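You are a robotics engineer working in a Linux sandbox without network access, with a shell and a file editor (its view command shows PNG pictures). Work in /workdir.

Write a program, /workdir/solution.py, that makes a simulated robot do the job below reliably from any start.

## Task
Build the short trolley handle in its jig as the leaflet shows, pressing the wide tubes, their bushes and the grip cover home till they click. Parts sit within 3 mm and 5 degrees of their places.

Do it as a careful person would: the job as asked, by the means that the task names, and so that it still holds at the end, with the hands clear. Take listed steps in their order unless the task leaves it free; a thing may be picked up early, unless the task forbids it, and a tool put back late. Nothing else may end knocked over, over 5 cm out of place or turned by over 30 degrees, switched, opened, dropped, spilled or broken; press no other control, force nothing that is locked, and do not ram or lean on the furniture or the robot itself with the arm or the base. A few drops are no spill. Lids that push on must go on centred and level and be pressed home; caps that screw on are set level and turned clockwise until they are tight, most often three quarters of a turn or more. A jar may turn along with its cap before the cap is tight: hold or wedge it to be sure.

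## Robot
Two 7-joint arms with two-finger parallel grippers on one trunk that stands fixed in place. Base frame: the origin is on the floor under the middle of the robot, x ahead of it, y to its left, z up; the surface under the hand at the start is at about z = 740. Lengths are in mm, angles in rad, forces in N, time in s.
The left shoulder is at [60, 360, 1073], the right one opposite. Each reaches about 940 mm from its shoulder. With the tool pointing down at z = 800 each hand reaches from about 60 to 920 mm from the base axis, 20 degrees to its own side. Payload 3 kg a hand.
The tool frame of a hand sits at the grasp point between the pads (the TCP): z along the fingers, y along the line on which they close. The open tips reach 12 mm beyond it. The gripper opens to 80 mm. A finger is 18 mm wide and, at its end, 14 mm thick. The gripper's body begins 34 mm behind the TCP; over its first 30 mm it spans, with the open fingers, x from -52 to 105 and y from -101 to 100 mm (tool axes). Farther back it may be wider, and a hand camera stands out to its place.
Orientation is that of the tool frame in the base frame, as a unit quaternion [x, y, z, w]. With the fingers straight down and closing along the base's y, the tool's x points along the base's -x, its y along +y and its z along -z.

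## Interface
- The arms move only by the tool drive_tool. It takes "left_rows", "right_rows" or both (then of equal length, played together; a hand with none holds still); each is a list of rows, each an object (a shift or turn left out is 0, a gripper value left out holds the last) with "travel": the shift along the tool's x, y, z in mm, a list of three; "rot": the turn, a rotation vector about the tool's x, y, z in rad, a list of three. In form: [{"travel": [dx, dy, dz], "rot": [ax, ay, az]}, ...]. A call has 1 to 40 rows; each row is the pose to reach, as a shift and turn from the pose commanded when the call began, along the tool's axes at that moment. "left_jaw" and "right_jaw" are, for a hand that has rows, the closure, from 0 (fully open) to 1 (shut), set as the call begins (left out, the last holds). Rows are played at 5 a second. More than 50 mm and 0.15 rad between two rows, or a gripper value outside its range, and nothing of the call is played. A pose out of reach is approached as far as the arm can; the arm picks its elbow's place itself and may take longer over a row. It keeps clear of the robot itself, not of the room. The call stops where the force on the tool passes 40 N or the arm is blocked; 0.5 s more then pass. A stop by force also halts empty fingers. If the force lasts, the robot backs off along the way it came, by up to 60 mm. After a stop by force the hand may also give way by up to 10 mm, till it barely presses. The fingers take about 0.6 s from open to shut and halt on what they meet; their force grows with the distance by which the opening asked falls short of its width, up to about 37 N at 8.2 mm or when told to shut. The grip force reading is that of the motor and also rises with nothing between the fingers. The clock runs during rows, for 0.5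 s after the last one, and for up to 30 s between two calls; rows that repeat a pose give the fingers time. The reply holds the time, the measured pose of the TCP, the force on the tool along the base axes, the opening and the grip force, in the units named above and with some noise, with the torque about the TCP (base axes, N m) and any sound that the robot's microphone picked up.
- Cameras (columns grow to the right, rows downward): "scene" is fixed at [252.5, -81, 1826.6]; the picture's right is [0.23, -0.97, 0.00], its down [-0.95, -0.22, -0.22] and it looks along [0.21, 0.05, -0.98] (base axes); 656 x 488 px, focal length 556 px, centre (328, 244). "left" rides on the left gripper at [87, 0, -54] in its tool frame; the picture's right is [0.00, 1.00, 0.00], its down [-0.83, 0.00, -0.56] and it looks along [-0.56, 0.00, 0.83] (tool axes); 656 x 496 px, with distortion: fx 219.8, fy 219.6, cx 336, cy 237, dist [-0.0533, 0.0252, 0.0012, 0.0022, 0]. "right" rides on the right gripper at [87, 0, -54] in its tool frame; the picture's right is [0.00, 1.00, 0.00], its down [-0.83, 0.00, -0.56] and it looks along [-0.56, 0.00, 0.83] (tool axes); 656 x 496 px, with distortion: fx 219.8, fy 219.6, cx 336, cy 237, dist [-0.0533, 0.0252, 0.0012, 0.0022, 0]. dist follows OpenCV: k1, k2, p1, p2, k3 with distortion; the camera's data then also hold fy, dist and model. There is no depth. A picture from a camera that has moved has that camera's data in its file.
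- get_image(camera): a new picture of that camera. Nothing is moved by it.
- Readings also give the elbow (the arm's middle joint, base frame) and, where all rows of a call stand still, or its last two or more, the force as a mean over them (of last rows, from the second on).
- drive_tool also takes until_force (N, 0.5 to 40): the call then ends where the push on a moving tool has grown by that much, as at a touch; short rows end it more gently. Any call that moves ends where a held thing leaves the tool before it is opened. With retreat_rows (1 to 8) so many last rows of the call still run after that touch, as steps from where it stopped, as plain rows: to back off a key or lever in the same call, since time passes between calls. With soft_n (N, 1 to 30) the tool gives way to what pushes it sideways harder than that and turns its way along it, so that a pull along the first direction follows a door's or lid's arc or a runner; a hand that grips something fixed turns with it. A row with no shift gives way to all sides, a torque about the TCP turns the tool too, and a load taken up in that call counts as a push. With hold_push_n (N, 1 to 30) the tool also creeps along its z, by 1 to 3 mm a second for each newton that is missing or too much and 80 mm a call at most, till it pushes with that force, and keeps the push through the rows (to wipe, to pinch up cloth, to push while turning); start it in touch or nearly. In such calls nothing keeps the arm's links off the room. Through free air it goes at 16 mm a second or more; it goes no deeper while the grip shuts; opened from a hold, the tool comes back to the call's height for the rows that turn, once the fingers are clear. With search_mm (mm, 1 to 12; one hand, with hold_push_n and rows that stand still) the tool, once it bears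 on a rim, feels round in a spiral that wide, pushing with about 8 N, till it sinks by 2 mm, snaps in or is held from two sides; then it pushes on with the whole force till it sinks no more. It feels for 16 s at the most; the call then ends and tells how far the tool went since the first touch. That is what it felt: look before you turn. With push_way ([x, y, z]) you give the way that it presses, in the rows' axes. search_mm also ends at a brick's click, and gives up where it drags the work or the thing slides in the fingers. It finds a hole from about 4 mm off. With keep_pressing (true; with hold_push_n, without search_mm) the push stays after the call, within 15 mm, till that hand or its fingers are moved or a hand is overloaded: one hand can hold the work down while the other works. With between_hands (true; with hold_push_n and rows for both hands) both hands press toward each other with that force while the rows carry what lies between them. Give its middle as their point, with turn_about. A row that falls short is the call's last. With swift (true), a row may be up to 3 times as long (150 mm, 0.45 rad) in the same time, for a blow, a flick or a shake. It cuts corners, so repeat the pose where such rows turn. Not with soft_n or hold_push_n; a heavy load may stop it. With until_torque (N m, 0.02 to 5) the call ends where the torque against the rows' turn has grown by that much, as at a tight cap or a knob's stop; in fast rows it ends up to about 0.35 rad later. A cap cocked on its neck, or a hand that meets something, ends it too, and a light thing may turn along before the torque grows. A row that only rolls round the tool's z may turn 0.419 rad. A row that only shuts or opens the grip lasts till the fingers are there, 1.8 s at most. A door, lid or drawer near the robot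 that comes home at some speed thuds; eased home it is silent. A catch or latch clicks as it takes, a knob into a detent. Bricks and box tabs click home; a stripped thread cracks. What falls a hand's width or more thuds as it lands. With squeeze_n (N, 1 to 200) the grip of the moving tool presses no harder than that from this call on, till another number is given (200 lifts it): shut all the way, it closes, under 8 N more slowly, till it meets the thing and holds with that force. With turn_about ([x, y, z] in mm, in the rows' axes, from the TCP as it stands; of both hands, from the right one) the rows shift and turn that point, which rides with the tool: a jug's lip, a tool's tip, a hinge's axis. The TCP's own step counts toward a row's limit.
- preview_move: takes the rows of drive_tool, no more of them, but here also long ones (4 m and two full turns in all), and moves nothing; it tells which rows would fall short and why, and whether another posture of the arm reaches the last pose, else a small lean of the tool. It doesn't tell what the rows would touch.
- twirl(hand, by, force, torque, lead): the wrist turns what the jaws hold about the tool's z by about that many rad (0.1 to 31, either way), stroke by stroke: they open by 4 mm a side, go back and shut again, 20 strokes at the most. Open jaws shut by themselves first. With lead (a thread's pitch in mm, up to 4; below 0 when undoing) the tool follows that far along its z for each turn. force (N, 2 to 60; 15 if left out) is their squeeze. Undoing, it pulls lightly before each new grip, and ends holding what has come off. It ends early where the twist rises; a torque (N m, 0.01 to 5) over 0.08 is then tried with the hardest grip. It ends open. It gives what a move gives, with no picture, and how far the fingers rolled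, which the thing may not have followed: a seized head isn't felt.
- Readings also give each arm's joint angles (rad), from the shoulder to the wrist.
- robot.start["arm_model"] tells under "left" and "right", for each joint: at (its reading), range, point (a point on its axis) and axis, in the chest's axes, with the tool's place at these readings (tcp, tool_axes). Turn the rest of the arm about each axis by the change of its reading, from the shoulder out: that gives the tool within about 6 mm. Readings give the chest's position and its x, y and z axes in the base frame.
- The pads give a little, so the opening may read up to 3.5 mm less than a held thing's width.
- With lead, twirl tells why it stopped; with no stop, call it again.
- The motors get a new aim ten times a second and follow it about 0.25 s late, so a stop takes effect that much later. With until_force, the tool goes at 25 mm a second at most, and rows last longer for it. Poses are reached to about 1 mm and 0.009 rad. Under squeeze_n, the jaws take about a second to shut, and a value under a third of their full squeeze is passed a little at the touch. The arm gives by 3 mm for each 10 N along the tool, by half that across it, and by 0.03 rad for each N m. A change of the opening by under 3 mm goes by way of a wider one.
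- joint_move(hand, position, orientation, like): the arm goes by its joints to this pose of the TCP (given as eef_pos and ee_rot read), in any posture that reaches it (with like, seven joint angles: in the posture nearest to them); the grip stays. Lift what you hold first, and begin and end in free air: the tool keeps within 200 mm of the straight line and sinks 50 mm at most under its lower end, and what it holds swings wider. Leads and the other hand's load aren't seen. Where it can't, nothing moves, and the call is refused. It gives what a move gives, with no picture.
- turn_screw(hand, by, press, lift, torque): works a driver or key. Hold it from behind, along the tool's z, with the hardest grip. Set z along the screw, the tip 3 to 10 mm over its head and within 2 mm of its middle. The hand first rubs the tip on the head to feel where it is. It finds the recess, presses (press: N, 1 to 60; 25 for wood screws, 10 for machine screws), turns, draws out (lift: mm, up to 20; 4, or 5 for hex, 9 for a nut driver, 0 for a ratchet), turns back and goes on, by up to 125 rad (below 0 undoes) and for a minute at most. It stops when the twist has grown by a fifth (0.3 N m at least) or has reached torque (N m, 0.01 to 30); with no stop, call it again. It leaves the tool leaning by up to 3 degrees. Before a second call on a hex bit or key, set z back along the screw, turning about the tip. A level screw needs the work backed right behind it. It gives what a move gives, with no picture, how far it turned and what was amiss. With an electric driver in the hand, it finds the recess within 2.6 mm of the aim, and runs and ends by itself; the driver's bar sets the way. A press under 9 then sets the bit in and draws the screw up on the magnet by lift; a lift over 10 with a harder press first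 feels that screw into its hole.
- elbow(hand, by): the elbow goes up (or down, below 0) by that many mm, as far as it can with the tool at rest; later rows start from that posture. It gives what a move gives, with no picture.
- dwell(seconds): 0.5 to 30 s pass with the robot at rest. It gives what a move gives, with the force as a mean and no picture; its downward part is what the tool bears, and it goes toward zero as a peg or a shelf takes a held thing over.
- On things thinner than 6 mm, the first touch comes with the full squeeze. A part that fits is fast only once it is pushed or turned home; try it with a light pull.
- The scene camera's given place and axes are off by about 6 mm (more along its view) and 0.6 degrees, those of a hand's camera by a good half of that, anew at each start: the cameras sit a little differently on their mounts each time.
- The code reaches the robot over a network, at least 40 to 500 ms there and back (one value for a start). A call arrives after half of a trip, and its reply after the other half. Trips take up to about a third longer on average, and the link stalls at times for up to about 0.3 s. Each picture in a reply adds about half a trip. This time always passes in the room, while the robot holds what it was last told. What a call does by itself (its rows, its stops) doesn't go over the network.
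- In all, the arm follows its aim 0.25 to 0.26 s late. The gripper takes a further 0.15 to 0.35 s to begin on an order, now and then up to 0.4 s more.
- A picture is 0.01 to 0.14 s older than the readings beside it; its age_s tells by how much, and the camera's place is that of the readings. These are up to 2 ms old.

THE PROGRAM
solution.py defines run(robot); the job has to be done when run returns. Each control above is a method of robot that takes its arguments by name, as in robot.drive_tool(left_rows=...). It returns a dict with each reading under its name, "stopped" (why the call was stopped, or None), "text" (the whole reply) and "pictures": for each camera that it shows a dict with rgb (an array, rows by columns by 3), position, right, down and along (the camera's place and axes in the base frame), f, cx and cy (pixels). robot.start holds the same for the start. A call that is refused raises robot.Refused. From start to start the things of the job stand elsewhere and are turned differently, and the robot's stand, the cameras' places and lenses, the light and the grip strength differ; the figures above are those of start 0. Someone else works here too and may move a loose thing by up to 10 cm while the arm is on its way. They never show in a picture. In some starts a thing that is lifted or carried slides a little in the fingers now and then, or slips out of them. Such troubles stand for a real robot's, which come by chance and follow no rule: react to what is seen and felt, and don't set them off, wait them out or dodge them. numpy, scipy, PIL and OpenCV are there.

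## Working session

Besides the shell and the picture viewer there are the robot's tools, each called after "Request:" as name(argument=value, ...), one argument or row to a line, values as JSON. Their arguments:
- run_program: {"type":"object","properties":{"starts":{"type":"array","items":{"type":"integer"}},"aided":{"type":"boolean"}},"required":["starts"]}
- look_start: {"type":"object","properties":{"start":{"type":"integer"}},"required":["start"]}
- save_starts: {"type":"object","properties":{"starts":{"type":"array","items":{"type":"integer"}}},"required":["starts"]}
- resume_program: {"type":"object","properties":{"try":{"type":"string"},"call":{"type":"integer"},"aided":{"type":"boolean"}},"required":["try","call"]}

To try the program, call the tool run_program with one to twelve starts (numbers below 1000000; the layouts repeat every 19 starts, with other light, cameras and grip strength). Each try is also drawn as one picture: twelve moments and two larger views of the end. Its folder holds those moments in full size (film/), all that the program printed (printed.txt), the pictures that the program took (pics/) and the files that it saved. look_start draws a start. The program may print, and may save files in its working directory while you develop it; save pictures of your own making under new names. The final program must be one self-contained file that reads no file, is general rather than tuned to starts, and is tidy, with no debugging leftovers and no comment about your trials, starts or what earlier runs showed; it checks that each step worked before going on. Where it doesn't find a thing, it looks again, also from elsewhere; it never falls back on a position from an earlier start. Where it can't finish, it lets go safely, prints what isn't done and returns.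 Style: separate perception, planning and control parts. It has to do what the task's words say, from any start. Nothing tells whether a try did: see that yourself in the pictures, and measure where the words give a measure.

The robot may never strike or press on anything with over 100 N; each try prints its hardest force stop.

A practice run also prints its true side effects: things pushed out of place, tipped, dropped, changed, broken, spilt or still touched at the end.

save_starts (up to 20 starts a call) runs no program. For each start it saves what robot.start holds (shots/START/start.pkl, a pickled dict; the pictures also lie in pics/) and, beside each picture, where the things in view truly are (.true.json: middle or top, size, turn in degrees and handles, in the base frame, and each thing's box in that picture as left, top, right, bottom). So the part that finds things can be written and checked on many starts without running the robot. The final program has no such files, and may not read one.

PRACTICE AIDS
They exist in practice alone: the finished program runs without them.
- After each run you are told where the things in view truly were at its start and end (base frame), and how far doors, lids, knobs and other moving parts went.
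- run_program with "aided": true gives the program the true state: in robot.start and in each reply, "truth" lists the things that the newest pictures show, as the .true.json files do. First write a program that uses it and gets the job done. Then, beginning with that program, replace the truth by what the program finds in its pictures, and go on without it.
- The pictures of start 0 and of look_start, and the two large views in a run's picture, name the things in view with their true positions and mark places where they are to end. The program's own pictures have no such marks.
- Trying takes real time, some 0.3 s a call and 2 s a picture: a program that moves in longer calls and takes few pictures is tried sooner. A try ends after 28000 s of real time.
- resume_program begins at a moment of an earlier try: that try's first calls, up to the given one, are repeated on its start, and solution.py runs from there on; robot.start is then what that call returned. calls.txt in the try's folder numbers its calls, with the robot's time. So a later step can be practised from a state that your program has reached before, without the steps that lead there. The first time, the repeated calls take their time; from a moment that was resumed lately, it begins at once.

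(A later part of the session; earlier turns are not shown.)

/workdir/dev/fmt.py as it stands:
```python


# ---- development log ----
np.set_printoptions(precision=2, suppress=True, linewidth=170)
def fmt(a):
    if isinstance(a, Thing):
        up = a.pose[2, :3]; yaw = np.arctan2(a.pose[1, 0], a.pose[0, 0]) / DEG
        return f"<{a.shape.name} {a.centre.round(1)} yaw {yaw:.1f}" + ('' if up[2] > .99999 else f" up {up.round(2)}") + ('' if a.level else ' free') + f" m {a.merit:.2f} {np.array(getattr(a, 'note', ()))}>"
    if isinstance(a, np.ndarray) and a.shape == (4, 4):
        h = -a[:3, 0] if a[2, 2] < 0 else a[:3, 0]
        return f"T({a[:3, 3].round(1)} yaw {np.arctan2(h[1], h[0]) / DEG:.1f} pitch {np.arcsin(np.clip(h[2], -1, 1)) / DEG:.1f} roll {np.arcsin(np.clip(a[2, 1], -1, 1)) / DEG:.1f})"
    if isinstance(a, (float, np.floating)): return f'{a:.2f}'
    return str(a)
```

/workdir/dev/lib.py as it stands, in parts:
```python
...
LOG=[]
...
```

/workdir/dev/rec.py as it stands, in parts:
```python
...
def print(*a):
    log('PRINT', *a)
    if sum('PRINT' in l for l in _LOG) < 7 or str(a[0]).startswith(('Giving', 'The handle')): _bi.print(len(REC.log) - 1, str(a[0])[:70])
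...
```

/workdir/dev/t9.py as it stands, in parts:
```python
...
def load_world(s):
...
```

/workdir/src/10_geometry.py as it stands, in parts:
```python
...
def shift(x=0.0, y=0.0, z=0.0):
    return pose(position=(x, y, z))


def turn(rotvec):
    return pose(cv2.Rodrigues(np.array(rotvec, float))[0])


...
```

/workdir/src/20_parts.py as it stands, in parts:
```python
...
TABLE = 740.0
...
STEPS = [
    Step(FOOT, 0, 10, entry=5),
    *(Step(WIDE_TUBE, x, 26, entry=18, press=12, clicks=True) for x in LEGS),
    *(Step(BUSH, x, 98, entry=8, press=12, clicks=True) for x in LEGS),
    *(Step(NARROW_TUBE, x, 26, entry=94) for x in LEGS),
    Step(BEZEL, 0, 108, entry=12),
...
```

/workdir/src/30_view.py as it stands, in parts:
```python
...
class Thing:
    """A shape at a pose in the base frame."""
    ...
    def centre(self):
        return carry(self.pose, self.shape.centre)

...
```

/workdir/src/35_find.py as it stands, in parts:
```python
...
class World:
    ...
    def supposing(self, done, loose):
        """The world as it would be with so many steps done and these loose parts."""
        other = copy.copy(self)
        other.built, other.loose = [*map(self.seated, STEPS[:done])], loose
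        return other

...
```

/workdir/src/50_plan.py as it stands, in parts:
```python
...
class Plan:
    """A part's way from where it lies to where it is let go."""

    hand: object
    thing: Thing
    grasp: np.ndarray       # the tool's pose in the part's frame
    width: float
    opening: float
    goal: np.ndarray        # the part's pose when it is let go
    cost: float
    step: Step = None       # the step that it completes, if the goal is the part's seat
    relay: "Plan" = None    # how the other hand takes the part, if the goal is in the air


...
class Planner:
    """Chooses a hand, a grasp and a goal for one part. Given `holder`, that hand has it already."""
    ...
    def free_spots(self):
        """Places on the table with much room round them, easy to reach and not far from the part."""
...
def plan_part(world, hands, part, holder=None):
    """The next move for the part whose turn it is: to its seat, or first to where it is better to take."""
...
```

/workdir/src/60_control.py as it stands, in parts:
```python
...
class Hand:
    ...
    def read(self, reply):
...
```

```bash
cd /workdir && cat src/30_view.py; cat dev/build.sh dev/rec.py dev/x2.py dev/sum.py
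```

```text
# ======================================================================
# Perception: pictures, and how well a shape fits them
# ======================================================================

# Ranges of lightness, redness and blueness, as logarithms of the ratio to the table's.
COLOURS = {
    "table": [(-0.70, 0.22), (-0.035, 0.032), (-0.028, 0.028)],
    "green": [(-1.20, -0.15), (-0.30, -0.04), (-0.13, -0.01)],
    "metal": [(-1.30, 0.40), (-0.10, 0.17), (0.00, 0.10)],
    "black": [(-3.00, -0.60), (-0.09, 0.28), (-0.04, 0.19)],
    "gloss": [(-3.00, 0.20), (0.07, 0.28), (0.05, 0.20)],
    "grey": [(-0.75, 0.14), (0.08, 0.19), (0.05, 0.12)],
    "white": [(-0.55, 0.70), (0.10, 0.23), (-0.012, 0.058)],
    "beige": [(-0.60, 0.60), (0.12, 0.26), (-0.14, -0.018)],
    "steel": [(-0.60, 0.60), (0.04, 0.22), (-0.09, 0.11)],
    "coil": [(-0.70, 0.35), (0.04, 0.19), (0.008, 0.095)],
    "brass": [(-0.90, 0.50), (0.12, 0.55), (-1.00, -0.13)],
    "red": [(-1.30, 0.10), (0.52, 1.60), (-0.09, 0.09)]}
COLOUR_BLUR = np.array([0.15, 0.025, 0.02], np.float32)


def camera_pose(picture):
    axes = np.transpose([picture["right"], picture["down"], picture["along"]])
    return pose(Rotation.from_matrix(axes).as_matrix(), picture["position"])


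def tones(rgb):
    """Lightness, redness and blueness of each pixel against the table, the commonest greenish colour."""
    red, green, blue = cv2.split(np.log(cv2.GaussianBlur(rgb.astype(np.float32), (0, 0), 0.6) + 12))
    tone = np.dstack([(red + green + blue) / 3, red - green, blue - green])
    some = tone[::4, ::4].reshape(-1, 3)
    some = some[(some[:, 1] + some[:, 2] < -0.12) & (some[:, 0] > 4.3)]
    if len(some):
        votes = cKDTree(some * [0.15, 1, 1]).query_ball_point(some[::40] * [0.15, 1, 1], 0.015, return_length=True)
        mode = some[::40][votes.argmax()]
        tone -= np.median(some[length((some - mode) * [0.15, 1, 1]) < 0.035], 0)
    tone[..., 1] -= 0.07 * np.clip(tone[..., 0], -0.5, 0.3)
    return tone


class View:
    """A picture of a hand's camera, freed of the lens's distortion, and the hand's state at that time."""

    def __init__(self, picture, hand):
        self.hand, self.tool, self.opening = hand, hand.tool, hand.opening
        self.focal = np.array([picture["f"], picture.get("fy", picture["f"])])
        self.middle = np.array([picture["cx"], picture["cy"]]) + PIXEL_ORIGIN
        self.lens = np.vstack([np.c_[np.diag(self.focal), self.middle], Z])
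        self.size = picture["rgb"].shape[1], LAST_FREE_ROW
        maps = cv2.initUndistortRectifyMap(self.lens, np.array(picture.get("dist", np.zeros(5)), float),
                                           None, self.lens, self.size, cv2.CV_32FC1)
        self.rgb = cv2.remap(np.asarray(picture["rgb"], np.uint8), *maps, cv2.INTER_CUBIC,
                             borderMode=cv2.BORDER_REPLICATE)
        whole = cv2.remap(np.ones(picture["rgb"].shape[:2], np.uint8), *maps, cv2.INTER_NEAREST)
        self.field = ndimage.binary_erosion(whole, iterations=5)
        tone = cv2.split(tones(self.rgb) / COLOUR_BLUR)
        self.shares = {}
        for colour, ranges in COLOURS.items():
            limits = (ranges / COLOUR_BLUR[:, None]).tolist()
            depth = np.min([np.minimum(t - low, high - t) for t, (low, high) in zip(tone, limits)], 0)
            self.shares[colour] = (255 * np.clip(depth + 0.5, 0, 1)).astype(np.uint8)
        self.shares["gloss"] = np.maximum(self.shares["gloss"], self.shares["black"])

    @property
    def camera(self):
        return self.tool @ self.hand.mount

    def evidence(self, *colours):
        """For each pixel: 1 if it has one of the colours, -1 if it shows the table, else 0."""
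        table = self.shares["table"] / np.float32(255)
        return np.max([self.shares[c] for c in colours], 0) / np.float32(255) * (1 - table) - table

    def pixels(self, points):
        """Pixels of points given in the camera's frame; far outside for those behind it."""
        return np.clip(points[:, :2] / np.maximum(points[:, 2:], 1e-3), -30, 30) * self.focal + self.middle

    def rays(self, pixels):
        return np.c_[(pixels - self.middle) / self.focal, np.ones(len(pixels))]

    def inside(self, pixels):
        return self.field[tuple(np.clip(pixels, 0, np.array(self.size) - 1).astype(int).T[::-1])]

    def screens(self, things):
        """The fingers and the things, as (shape, pose in the camera's frame)."""
        into = inverse(self.camera)
        return [(fingers(round(self.opening)), into @ self.tool), *((t.shape, into @ t.pose) for t in things)]

    def cover(self, bodies, colours=COLOURS):
        """The pixels in and next to the outlines of the bodies' blocks of these colours."""
        mask = np.zeros(self.size[::-1], np.uint8)
        for shape, T in bodies:
            for block in shape.blocks:
                points = carry(T, block.corners)
                if points[:, 2].min() < 20:
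                    points = carry(T, block.skin(20))
                    points = points[points[:, 2] > 10]
                if len(points) and (block.colour or shape.colour) in colours:
                    cv2.fillConvexPoly(mask, cv2.convexHull(np.rint(self.pixels(points)).astype(np.int32)), 1)
        return cv2.dilate(mask, np.ones((5, 5), np.uint8)) > 0


def sample(image, pixels):
    grid = pixels.astype(np.float32).reshape(-1, pixels.shape[-2], 2) if pixels.size else np.zeros((1, 1, 2), "f")
    values = cv2.remap(image, grid, None, cv2.INTER_LINEAR, borderMode=cv2.BORDER_REPLICATE)
    return np.resize(values, pixels.shape[:-1] + image.shape[2:]).astype(np.float32)


def unhidden(points, bodies):
    """Which points (camera frame) none of the bodies (shape, pose in the camera's frame) hides."""
    free = np.ones(len(points), bool)
    for shape, T in bodies:
        centre = carry(T, shape.centre)
        along = np.clip(points @ centre / np.sum(points ** 2, 1), 0, 1)
        near = np.flatnonzero(free & (length(points * along[:, None] - centre) < shape.radius + 1))
        if len(near):
            depth, _ = shape.cast(inverse(T)[:3, 3], points[near] @ T[:3, :3], -0.2)
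            free[near] = depth > 1
    return free


class Edges:
    """The edges of a shape that a view shows, and where its picture has them."""

    def __init__(self, view, shape, T, screens):
        self.view, self.shape = view, shape
        eye = inverse(T)[:3, 3]
        points, steps, curves = shape.edges(eye)
        keep = np.flatnonzero(view.inside(view.pixels(carry(T, points))))
        keep = keep[unhidden(carry(T, points[keep]), [(shape, T), *screens])]
        self.points, curves = points[keep], curves[keep]
        self.pixels = pixels = view.pixels(carry(T, self.points))
        along = view.pixels(carry(T, self.points + steps[keep])) - pixels
        spacing = length(along) + 1e-9
        self.along = along / spacing[:, None]
        self.across = self.along[:, ::-1] * [1, -1]
        self.share = np.minimum(spacing / 3, 1)
        before, beyond = (np.isfinite(shape.cast(eye, view.rays(pixels + side * self.across) @ T[:3, :3])[0])
                          for side in (-0.8, 0.8))
        self.outward = before * 1.0 - beyond
        self.room = np.full(len(keep), 20.0)
        if len(keep):
            a, b = cKDTree(pixels).query_pairs(5, output_type="ndarray").T
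            twins = (curves[a] != curves[b]) & (np.abs(np.sum(self.along[a] * self.along[b], 1)) > 0.9)
            a, b = a[twins], b[twins]
            gap = np.abs(np.sum((pixels[a] - pixels[b]) * self.across[a], 1))
            np.minimum.at(self.room, np.r_[a, b], np.r_[gap, gap])

    @cached_property
    def evidence(self):
        return self.view.evidence(*self.shape.colours)

    def seek(self, T, reach):
        """Looks across each edge, `reach` pixels to either side, for the step in colour.

        From afar, and for a coil, only the outline counts, where the shape's own colour ends.
        """
        outline = reach > FINE_REACH or self.shape.colour == "coil"
        pixels = self.view.pixels(carry(T, self.points))
        offsets = np.arange(-np.ceil(reach) - 1.5, np.ceil(reach) + 1.6, 0.5)
        line = pixels[:, None] + offsets[:, None] * self.across[:, None]
        image = self.evidence if outline else self.view.rgb
        profile = sum(sample(image, line + s * self.along[:, None]) for s in (-1.2, 0, 1.2)) / 3
        profile = ndimage.gaussian_filter1d(profile, 2.0 if outline else 1.3, axis=1, order=1, mode="nearest")
        slope = np.maximum(-50 * profile * self.outward[:, None], 0) if outline else 2 * length(profile) / 3 ** 0.5
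        slope, offsets = slope[:, 2:-2], offsets[2:-2]
        peak = (slope[:, 1:-1] >= slope[:, :-2]) & (slope[:, 1:-1] > slope[:, 2:])
        merit = peak * np.sqrt(slope[:, 1:-1]) * np.exp(-(offsets[1:-1] / reach) ** 2)
        k, rows = merit.argmax(1) + 1, np.arange(len(pixels))
        before, top, after = slope[rows, k - 1], slope[rows, k], slope[rows, k + 1]
        offset = offsets[k] + np.clip(0.25 * (after - before) / (2 * top - before - after + 1e-9), -0.3, 0.3)
        self.found = pixels + offset[:, None] * self.across
        self.strength = np.clip((top - 1.5) / 8, 0, 1) * (merit.max(1) > 0)
        self.weight = self.share * self.strength * (0.5 if outline else np.clip((self.room / 4) ** 2, 0.1, 1))

    def misses(self, T):
        return np.sum((self.view.pixels(carry(T, self.points)) - self.found) * self.across, 1)


def fit_edges(sights, spread, reaches=(9, 5, 2.5, 1.5)):
    """Fits parameters so that the shapes' edges lie on those of the pictures.

    A sight is (view, shape, place, screens), where place(x) is the shape's pose in the camera's
    frame. `spread` tells how far each parameter may be from 0.
    """
    scale = np.diag(np.array(spread, float))[:, np.flatnonzero(spread)]
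    x, unit = np.zeros(scale.shape[1]), np.eye(scale.shape[1])
    for reach in reaches:
        seen = [(Edges(view, shape, place(scale @ x), screens), place) for view, shape, place, screens in sights]
        seen = [(edges, place) for edges, place in seen if len(edges.points)]
        for _ in range(2 if seen else 0):
            for edges, place in seen:
                edges.seek(place(scale @ x), reach)
            miss, *nudged = (np.concatenate([edges.misses(place(scale @ (x + d))) for edges, place in seen])
                             for d in (0, *unit * 1e-4))
            slopes = (np.array(nudged) - miss).T / 1e-4
            weight, step = np.concatenate([edges.weight for edges, _ in seen]), np.zeros(len(x))
            for _ in range(4):
                w = weight / (1 + ((miss + slopes @ step) / (0.4 * reach)) ** 2) ** 2
                step = -np.linalg.solve(slopes.T @ (slopes * w[:, None]) + unit, slopes.T @ (w * miss) + x)
            x = x + step
    return scale @ x


@dataclass(eq=False)
class Thing:
    """A shape at a pose in the base frame."""

    shape: Shape
    pose: np.ndarray
    level: bool = True      # it rests on the table in one of its shape's rests
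    merit: float = 0.0      # how well the pictures showed it there, up to 1

    @property
    def centre(self):
        return carry(self.pose, self.shape.centre)

    @property
    def uprightness(self):
        return max((self.pose @ S)[2, 2] for S in self.shape.symmetries)

    @property
    def upright(self):
        return self.uprightness > 0.99

    def skin(self, step):
        return carry(self.pose, self.shape.skin(step))

    def overlaps(self, other):
        points = carry(inverse(other.pose) @ self.pose, np.vstack(list(self.shape.matter.values())))
        return np.mean(other.shape.holds(points) >= 0) > 0.15 or length(self.centre - other.centre) < min(
            *self.shape.size, *other.shape.size) * 0.8


def matter_seen(thing, view, screens):
    """The evidence for the thing's colour at those points of it that the view shows."""
    found = []
    for colour, points in thing.shape.matter.items():
        points = carry(inverse(view.camera) @ thing.pose, points)
        points = points[view.inside(view.pixels(points))]
        points = points[unhidden(points, screens)]
        found += list(sample(view.evidence(colour), view.pixels(points))) if len(points) else []
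    return np.array(found)


def likeness(thing, views, others):
    """How well the views show the thing: its colour within its outline and not beyond, and its edges."""
    colour, spill, lines = np.zeros((3, 2))
    for view in views:
        T, screens = inverse(view.camera) @ thing.pose, view.screens(others)
        found = matter_seen(thing, view, screens)
        colour += found.sum(), len(found)
        edges = Edges(view, thing.shape, T, screens)
        if len(edges.points):
            edges.seek(T, 2)
            lines += edges.share @ (np.minimum(3 * edges.strength, 1) * np.exp(-edges.misses(T) ** 2)), edges.share.sum()
            beyond = edges.pixels + 3 * edges.across * edges.outward[:, None]
            share = edges.share * np.abs(edges.outward) * unhidden(2000 * view.rays(beyond), [(thing.shape, T), *screens])
            spill += share @ np.maximum(sample(edges.evidence, beyond), 0), share.sum()
    colour, spill, lines = (total / (count + 5) for total, count in (colour, spill, lines))
    DEBUG['like'] = np.array([colour, spill, lines])  # DEV
    return (colour - spill + lines) / 2


def refit(thing, views, others, spread=None, frame=np.eye(4), **options):
    """The thing as the views place it. `spread` is its freedom along and about the axes of `frame`."""
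    if spread is None:
        spread = [6, 6, 0, 0, 0, 0.2] if thing.level else [6, 6, 6, 0.2, 0.2, 0.2]
    pivot = pose(frame[:3, :3], thing.centre)
    rest = inverse(pivot) @ thing.pose
    x = fit_edges([(view, thing.shape, lambda x, into=inverse(view.camera) @ pivot: into @ twist(x) @ rest,
                    view.screens(others)) for view in views], spread, **options)
    fitted = Thing(thing.shape, pivot @ twist(x) @ rest, thing.level)
    fitted.merit = likeness(fitted, views, others)
    fitted.note = DEBUG['like']  # DEV
    return fitted


def best_views(thing, views, others, count):
    """The views that show most of the thing, and largest."""
    worth = [len(matter_seen(thing, view, view.screens(others))) / length(view.camera[:3, 3] - thing.centre) ** 2
             for view in views]
    return [views[k] for k in np.argsort(worth)[::-1][:count] if worth[k] > 0]
#!/bin/bash
cd /workdir
if [ "$1" = final ]; then cat src/*.py | grep -v '# DEV$' > solution.py
else cat src/*.py dev/fmt.py dev/rec.py $@ > solution.py; fi
python -m py_compile solution.py && wc -l solution.py


# ---- development recorder ----
import pickle as _pickle, time as _time, traceback as _tb, builtins as _bi
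_LOG = []; REC = None
def log(*a): _LOG.append(f"{len(REC.log) - 1 if REC else 0:4d} " + ' '.join(map(fmt, a)))
def print(*a):
    log('PRINT', *a)
    if sum('PRINT' in l for l in _LOG) < 7 or str(a[0]).startswith(('Giving', 'The handle')): _bi.print(len(REC.log) - 1, str(a[0])[:70])
def trace(hand, poses, options, reply):
    o = {k: (round(v, 2) if isinstance(v, float) else v) for k, v in options.items() if 'rows' not in k}
    ex = {k[:24]: v for k, v in reply.items() if 'reach' in k or k == 'heard'}
    log('   .', f"{reply['clock']:.0f}s", hand.side[0], len(poses), hand.tool, 'e', (hand.tool - poses[-1])[:3, 3].round(1), 'F', hand.force.round(1), 'w', hand.opening, o or '', (reply['stopped'] or '')[:70].replace('the force on the tool changed by as mu', 'TOUCH'), ex or '')
class _Rec:
    def __init__(s, robot):
        s.r = robot; s.start = robot.start; s.Refused = robot.Refused; s.log = []; s.t = 0
        s.log.append(('start', {}, s.strip(robot.start)))
    def strip(s, r):
        r = dict(r)
        for c, p in (r.get('pictures') or {}).items(): cv2.imwrite(f'v_{len(s.log):04d}_{c}.png', np.asarray(p['rgb'], np.uint8)[..., ::-1])
        if r.get('pictures'): r['pictures'] = {c: {k: v for k, v in p.items() if k != 'rgb'} for c, p in r['pictures'].items()}
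        return r
    def __getattr__(s, name):
        def call(**kw):
            t = _time.time()
            if len(s.log) > CALL_LIMIT: raise RuntimeError('too many calls')
            try: r = getattr(s.r, name)(**kw)
            except s.Refused as e:
                s.log.append((name, kw, str(e))); raise
            s.t += _time.time() - t; s.log.append((name, kw, s.strip(r)))
            if name == 'get_image': log('   . look', kw['camera'])
            return r
        return call
CALL_LIMIT = 1100
_run = run
def run(robot):
    global REC
    REC = r = _Rec(robot); t = _time.time()
    try: _run(r)
    except Exception: log(_tb.format_exc()); _bi.print(_tb.format_exc()[-700:])
    finally:
        open('log.txt', 'w').write('\n'.join(_LOG) + '\n')
        _pickle.dump(r.log, open('rec.pkl', 'wb')); _bi.print(f'{len(r.log)} calls, real {_time.time()-t:.0f} s, robot {r.t:.0f} s, cpu {_time.process_time():.0f} s')

# ---- experiment: let parts fall on purpose, to practise the recovery ----
CALL_LIMIT = 1300
_bring = Builder.bring
def bring(self, plan):
    hand = plan.hand
    rng = DEBUG.setdefault('rng', np.random.default_rng(int(abs(self.hands[0].given_mount[0, 3] + self.world.jig.pose[0, 3]) * 1e6) % 2**31))
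    key = ('dropped', len(self.world.built))
    if key not in DEBUG:
        DEBUG[key] = 1
        if rng.random() < DROP.get(hand.load.name, DROP['']):
            self.park(hand.other)
            corners = route(hand, self.terrain(), plan.goal @ hand.grasp)
            rows = [row for a, b in zip([hand.aim, *corners], corners) for row in (*hand.arm.line(a, b, 30), b)]
            k = int(rng.integers(1, len(rows))); hand.follow(rows[:k])
            log('PRINT', 'x: DROP', k, len(rows), hand.held()[0].centre.round())
            hand.drops.append(hand.held()[0].centre); hand.release(hand.width + 4); hand.drive([hand.aim] * 3)
            return
    _bring(self, plan)
Builder.bring = bring
DROP = {'': 0.3}
"""one line per attempt"""
import sys,re
for d in sys.argv[1:]:
    print('==',d); cur=''
    for l in open(f'{d}/log.txt'):
        k,_,t=l.strip().partition(' ')
        if t.startswith('PLAN'):
            if cur: print(cur)
            m=re.match(r'PLAN (\w)\w+ <(\w+ \w+).*? cost (\S+).*?pitch (\S+).*-> (\w+).*?pitch (\S+)',t); cur=f"{k} {m[1]} {m[2]} c{m[3]} p{float(m[4]):.0f}/{float(m[6]):.0f}"+('' if m[5]=='seat' else ' '+m[5].upper())
        elif t.startswith('probe'): cur+=' h%.1f'%float(re.search(r'height (\S+)',t)[1])
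        elif t.startswith('pressed'): cur+=' P%.1f/%s'%(float(t.split()[1]),t.split()[3])
        elif t.startswith('confirm'): cur+=' C'+re.sub(r'0\.(\d)',r'.\1',re.sub(' +',' ',t[8:]))[:60]
        elif t.startswith('PRINT'): cur+=f' !{k} '+t[6:].split(': ',1)[-1][:44]
        elif t.startswith('lose'): cur+=' lose:'+t[6:].split(' [')[0]
        elif t.startswith('found') and cur: cur+=' found:'+t[7:].split(' [')[0]+re.search(r' m \S+',t)[0]
        elif 'SLID' in t: cur+=' '+re.sub(' +',' ',t[t.index('SLID'):])
    print(cur)
```

```bash
cd /workdir && cat dev/t9.py; cat dev/t11.py; cat dev/lib.py | head -80; cat dev/ed.py; ls runs keep keep/sv; df -h . | tail -1
```

```text
exec(open('/workdir/dev/lib.py').read())
cv2.setNumThreads(1)
def load_world(s):
    rec=load_rec(f'keep/sv/{s}'); rb=Dummy(); rb.start=rec[0][2]
    H={k:Hand(rb,k) for k in('left','right')}
    things,clutter,sides,mounts=pickle.load(open(f'keep/sv/{s}/world.pkl','rb'))
    W=World(); W.clutter,W.sides=clutter,sides
    for n,T,l in things:
        t=Thing(SHAPES[n],T,l); (W.loose if t.shape in PARTS else W.fixtures).append(t)
        if t.shape is JIG: W.jig=t; W.frame=T
    return W,list(H.values())
if __name__=='__main__':
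  for s in map(int,sys.argv[1:]):
    W,hands=load_world(s); out=[]; t00=time.time()
    for step in STEPS:
        t0=time.time()
        plans=[p for t in W.loose if t.shape is step.shape for p in [Planner(W,hands,t).to_seat(step)] if p]
        if not plans:
            c=[t for t in W.loose if t.shape is step.shape]
            out.append(f'NONE:{step.shape.name}'+(fmt(c[0]) if c else 'missing')); 
            if c: W.loose.remove(c[0])
        else:
            p=min(plans,key=lambda p:p.cost); W.loose.remove(p.thing)
            if os.environ.get('V'): print(step.shape.name,p.hand.side,'%.1f'%p.cost,p.width,p.opening,fmt(p.thing.pose@p.grasp),fmt(p.goal@p.grasp),p.grasp[:3,3],'%.1fs'%(time.time()-t0))
            out.append(f'{p.hand.side[0]}{p.cost:.1f}')
        W.built.append(Thing(step.shape,W.frame@step.seat))
    print(s,'%.0fs'%(time.time()-t00),*out,flush=True)
exec(open('/workdir/dev/lib.py').read())
ims=[]
for d in sys.argv[1:]:
    g=None
    for l in open(f'{d}/log.txt'):
        k,_,t=l.strip().partition(' ')
        if t.startswith('GRIP'): m=re.match(r'GRIP (\w+ \w+) (\w+) (.*)',t); g=(int(k),SHAPES[m[1]],np.array(eval(m[3])))
        if t.startswith('grasp') and g:
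            out=[]
            for v in view_at(d,g[0],int(k)):
                held=Thing(g[1],v.tool@inverse(g[2]),False); y=v.tool[:3,1]; fr=pose(np.transpose([np.cross(y,-Z),y,-Z]))
                for spread in ([0,0,3,0,0,0],[0,.5,3,0,.05,0]):
                    f=refit(held,[v],[],spread,fr,reaches=(5,3,2,1.5)); x=untwist(inverse(pose(fr[:3,:3],held.centre))@f.pose@inverse(held.pose)@pose(fr[:3,:3],held.centre))
                    out.append('z%5.1f'%x[2]+(' y%4.1f r%5.1f'%(x[1],x[4]/DEG) if spread[1] else '')+' m%.2f'%f.merit)
                out.append('m0 %.2f|'%likeness(held,[v],[]))
            ims.append(label(overlay(v,[(held.shape,held.pose)],s=2,screens=[(fingers(round(v.opening)),v.tool)],pad=16),k))
            print(k,g[1].name[-6:].rjust(6),*out); g=None
pack(ims)
import glob,pickle,json,sys,time,os
os.environ.setdefault('OMP_NUM_THREADS','1'); os.environ.setdefault('OPENBLAS_NUM_THREADS','1')
from PIL import Image
for f in sorted(glob.glob('/workdir/src/*.py')): exec(compile(open(f).read(),f,'exec'))
np.set_printoptions(precision=2, suppress=True, linewidth=170)
def load_rec(d):
    return pickle.load(open(f'{d}/rec.pkl','rb'))
def with_rgb(d,k,r):
    if isinstance(r,dict) and r.get('pictures'):
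        r=dict(r); r['pictures']={c:dict(p,rgb=np.array(Image.open(f'{d}/v_{k:04d}_{c}.png').convert('RGB'))) for c,p in r['pictures'].items()}
    return r
class Dummy: pass
def load_views(d,lo=0,hi=10**9):
    """hands, views (with .call, .truth)"""
    log=load_rec(d); rb=Dummy(); rb.start=log[0][2]
    H={s:Hand(rb,s) for s in('left','right')}; H['left'].other,H['right'].other=H['right'],H['left']
    views=[]
    for k,(name,kw,r) in enumerate(log):
        if not isinstance(r,dict): continue
        if 'left_eef_pos' in r:
            for h in H.values(): h.read(r)
        if name=='get_image' and kw['camera'] in H and lo<=k<=hi:
            v=View(with_rgb(d,k,r)['pictures'][kw['camera']],H[kw['camera']]); v.call=k; v.truth=r.get('truth') or []; views.append(v)
    return H,views
SHAPES={s.name:s for s in globals().values() if isinstance(s,Shape)}
def true_things(views):
    out=[]
    for v in views:
        for t in v.truth:
            if not any(t['name']==o['name'] and length(np.subtract(t['centre'],o['centre']))<5 for o in out): out.append(t)
    return out
def true_pose(t):
    s=SHAPES[t['name']]
    return shift(t['centre'][0],t['centre'][1],t['foot_top_z'][0])@turn(Z*t['yaw']*DEG)
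def overlay(view,bodies,s=3,g=0.6,crop=True,screens=(),pad=40):
    """bodies in base frame"""
    C=inverse(view.camera); bodies=[(sh,C@T) for sh,T in bodies]; screens=[(sh,C@T) for sh,T in screens]
    im=cv2.resize((255*(view.rgb/255.)**g).astype(np.uint8),None,fx=s,fy=s,interpolation=cv2.INTER_CUBIC); allp=[]
    for i,(sh,T) in enumerate(bodies):
        e=Edges(view,sh,T,bodies[:i]+bodies[i+1:]+list(screens))
        if not len(e.points): continue
        px=(view.pixels(carry(T,e.points))+.5)*s-.5; allp.append(px)
        for u,v in px: cv2.circle(im,(int(round(u*8)),int(round(v*8))),6,(255,0,0),-1,cv2.LINE_AA,3)
    if crop and allp:
        a=np.vstack(allp); lo=np.maximum(a.min(0)-pad,0).astype(int); hi=(a.max(0)+pad).astype(int); im=im[lo[1]:hi[1],lo[0]:hi[0]]
    elif crop: im=im[:20,:20]
    return np.ascontiguousarray(im)
def label(im,t):
    im=np.ascontiguousarray(im); cv2.putText(im,str(t),(3,16),0,.55,(255,255,0),2); return im
def pack(ims,W=1960,out='/workdir/pics/m.png'):
    rows=[[]]
    for im in ims:
        im=im[:,:W]
        if im.ndim==2: im=np.dstack([im]*3)
        if sum(i.shape[1] for i in rows[-1])+im.shape[1]>W: rows.append([])
        rows[-1].append(im.astype(np.uint8))
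    R=[]
    for r in rows:
        H=max(i.shape[0] for i in r); R.append(np.hstack([np.pad(i,((0,H-i.shape[0]),(0,0),(0,0))) for i in r]))
    W=max(a.shape[1] for a in R)
    Image.fromarray(np.vstack([np.pad(a,((0,0),(0,W-a.shape[1]),(0,0))) for a in R])).save(out)
exec(open('/workdir/dev/fmt.py').read())
LOG=[]
def log(*a):
    LOG.append(' '.join(map(fmt,a)))
    if os.environ.get('V'): print(LOG[-1])
import re
def run_mounts(d,H):
    """sets the mounts as the run calibrated them; gives the jig pose"""
    l=[l for l in open(f'{d}/log.txt') if ' cal <' in l][-1]
    a=[np.array(x.split(),float) for x in re.findall(r'\[([-\d\. e]+)\]',l)]
    for h,x in zip(H.values(),a[1:]): h.mount=h.given_mount@twist(x[:6]/[1,1,1,57.3,57.3,57.3])
    return shift(*a[0][:2],TABLE)@turn(Z*float(l.split('yaw')[1].split()[0])*DEG)
def true_scene(d,views):
    tt=true_things(views); things=[Thing(SHAPES[t['name']],true_pose(t)) for t in tt if t['name'] in SHAPES and t['tilt']==0 and t['name']!='leaflet']
    return things+[Thing(JIG,pickle.load(open('/workdir/keep/cal0.pkl','rb'))[int(d.split('start')[1])%19][1])]
def show_mount(h): return untwist(inverse(h.given_mount)@h.mount)*[1,1,1,57.3,57.3,57.3]
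def set_mounts(d,H):
    m=eval([l for l in open(f'{d}/log.txt') if ' MOUNTS ' in l][-1].split('MOUNTS')[1])
    for h,T in zip(H.values(),m): h.mount=np.array(T)
def sub(f,a,b):
    s=open(f).read(); assert s.count(a)==1,(f,a,s.count(a)); open(f,'w').write(s.replace(a,b))
def cut(f,a,b,new):
    """replace from marker a up to (not including) marker b; b=None: to the end"""
    s=open(f).read(); assert s.count(a)==1,(f,a,s.count(a)); i=s.index(a); j=len(s) if b is None else s.index(b,i+1); open(f,'w').write(s[:i]+new+s[j:])
HD,G,PT,V,F,A,P,C,T=['/workdir/src/'+n+'.py' for n in '00_head 10_geometry 20_parts 30_view 35_find 40_arm 50_plan 60_control 70_task'.split()]
keep:
cal0.pkl
col.pkl
fit1.pkl
fit2.pkl
geo
mount3.pkl
r10
r11
r13
r14
r8
r9
src_018
sv

keep/sv:
0
1
10
11
12
13
14
15
16
17
18
2
3
4
5
6
7
8
9

runs:
002_start1
004_start0
005_start0
006_start3
007_start3
008_start3
009_start3
010_start3
011_start0
012_start0
013_start0
014_start0
015_start0
015_start1
015_start2
015_start3
015_start4
015_start5
015_start6
015_start7
015_start8
015_start9
016_start10
016_start11
016_start12
016_start13
016_start14
016_start15
016_start16
016_start17
016_start18
017_start0
017_start1
017_start2
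017_start3
018_start0
018_start2
018_start5
018_start6
/dev/vda        252G  3.4G   78G   5% /
```

```bash
cd /workdir && cat > dev/t12.py <<'E'
"""offline: plans for parts lying in every rest"""
__name__='x'; exec(open('/workdir/dev/t9.py').read())
s=int(sys.argv[1]); rng=np.random.default_rng(s)
for done,step in enumerate(STEPS):
    if done and STEPS[done-1].shape is step.shape: continue
    if len(sys.argv)>2 and not any(a in step.shape.name for a in sys.argv[2:]): continue
    for r,rest in enumerate(step.shape.rests):
        W,hands=load_world(s); hands[0].other,hands[1].other=hands[::-1]
        need=[st.shape for st in STEPS[done+1:]]; loose=[]
        for t in W.loose:
            if t.shape in need: need.remove(t.shape); loose.append(t)
        W=W.supposing(done,loose)
        part=Thing(step.shape,shift(*W.jig.centre[:2],TABLE)@rest); W.loose.append(part)
        spot=Planner(W,hands,part).free_spots()[1]
        part.pose=shift(*spot,TABLE)@turn(Z*rng.uniform(0,6.3))@rest
        t=time.time(); LOG.clear(); p=plan_part(W,hands,part)
        print(step.shape.name,'up',rest[2,:3].round(1),LOG[-1],'%.0fs'%(time.time()-t),p and ('seat' if p.step else 'relay' if p.relay else 'table'),flush=True)
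        if p and p.relay: print('    ',p.hand.side,p.grasp[:3,3],p.grasp[:3,2],p.relay.grasp[:3,3],p.relay.grasp[:3,2])
E
timeout 550 python dev/t12.py 2
```

```text
Traceback (most recent call last):
  File "/workdir/dev/t12.py", line 2, in <module>
    __name__='x'; exec(open('/workdir/dev/t9.py').read())
                  ~~~~^^^^^^^^^^^^^^^^^^^^^^^^^^^^^^^^^^^
  File "<string>", line 1, in <module>
  File "<string>", line 4, in <module>
  File "/workdir/src/50_plan.py", line 196, in <module>
    @dataclass
     ^^^^^^^^^
AttributeError: 'NoneType' object has no attribute '__dict__'. Did you mean: '__dir__'?
```

```bash
cd /workdir && sed -i 's/    relay: "Plan" = None    # how/    relay: object = None    # how/' src/50_plan.py && timeout 550 python dev/t12.py 2
```

```text
foot bracket up [0. 0. 1.] options 3.50 0s seat
foot bracket up [ 0. -1.  0.] options None 33.60 7.50 7s relay
     left [ 0.73 -9.12  7.7 ] [-0.22  0.97  0.  ] [-63.     0.    28.45] [ 0.  0. -1.]
foot bracket up [-0.  0. -1.] options None 35.60 7.00 8s relay
     left [0.   0.   5.15] [0. 0. 1.] [63.    0.   28.45] [ 0.  0. -1.]
wide tube up [0. 0. 1.] options 0.40 1s seat
wide tube up [ 0. -1.  0.] options 5.10 5.20 8.40 3s seat
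wide tube up [1. 0. 0.] options 2.40 0s seat
guide bush up [0. 0. 1.] options 0.40 1s seat
guide bush up [ 0.  -1.  -0.2] options None 34.20 5.80 22s relay
     left [ 0.   -6.15  4.12] [0.   0.97 0.24] [ 0.    0.   23.15] [ 0.  0. -1.]
guide bush up [ 1.   0.  -0.2] options None 34.20 38.00 4.60 24s relay
     left [6.15 0.   2.88] [-0.78  0.    0.62] [ 0.    0.   23.15] [ 0.  0. -1.]
guide bush up [-0.  0. -1.] options None 36.30 36.30 35.30 4.30 30s relay
     left [0.   0.   4.65] [ 0. -0.  1.] [ 0.    0.   11.15] [ 0.  0. -1.]
narrow tube up [0. 0. 1.] options 0.90 1s seat
narrow tube up [ 0. -1.  0.] options 6.40 7.40 10.30 2s seat
narrow tube up [1. 0. 0.] options 3.70 0s seat
top bezel up [0. 0. 1.] options 0.50 0s seat
top bezel up [ 0. -1.  0.] options None 33.30 6.50 17s relay
     right [-45.73 -13.04   5.95] [0.22 0.97 0.  ] [ 0.73  0.   10.62] [-0.22 -0.   -0.97]
top bezel up [-0.  0. -1.] options None 35.10 6.70 10s relay
     right [45.   0.  -2.1] [0. 0. 1.] [-9.   0.   6.2] [ 0.  0. -1.]
grip shell up [0. 0. 1.] options 0.30 1s seat
grip shell up [ 0. -1.  0.] options None 34.40 7.40 13s relay
     left [ 26.38 -25.22  20.95] [ 0.  1. -0.] [-27.12   0.    25.07] [ 0.22 -0.   -0.97]
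grip shell up [-0.  0. -1.] options None 35.00 6.40 14s relay
     left [27.12  0.   18.73] [-0.22  0.    0.97] [-26.38   0.    25.15] [ 0.  0. -1.]
return spring up [0. 0. 1.] options 1.90 0s seat
return spring up [ 0. -1.  0.] options None 33.70 8.40 10s relay
     left [ 0.   -9.72  4.27] [-0.    0.97  0.22] [ 0.    0.   26.25] [ 0.  0. -1.]
push rod up [ 0. -1.  0.] options None 34.00 2.60 6s relay
     left [  0.   -11.05  20.92] [-0.  1. -0.] [ 0.93  0.93 91.88] [-0.29 -0.29 -0.91]
button bar up [0. 0. 1.] options 0.10 0s seat
button bar up [ 0. -1.  0.] options None 33.70 6.20 8s relay
     left [39.63 -8.77  2.85] [-0.22  0.97  0.  ] [-0.73  0.   12.67] [ 0.22 -0.   -0.97]
button bar up [-0.  0. -1.] options None 35.20 8.60 8s relay
     left [-55.19   0.    -1.17] [0.22 0.   0.97] [ 0.    0.   11.25] [ 0.  0. -1.]
grip cover up [0. 0. 1.] options 0.20 0s seat
grip cover up [ 0. -1.  0.] options None 34.60 7.20 13s relay
     left [ 43.93 -25.41   9.2 ] [-0.  1. -0.] [-9.52  0.   12.37] [ 0.22 -0.   -0.97]
grip cover up [-0.  0. -1.] options None 35.40 6.10 16s relay
     left [-0.34  0.    3.52] [ 0.1  -0.    0.99] [44.66  0.   12.37] [-0.22 -0.   -0.97]
```

```bash
cd /workdir && dev/build.sh
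```

```text
2150 solution.py
```

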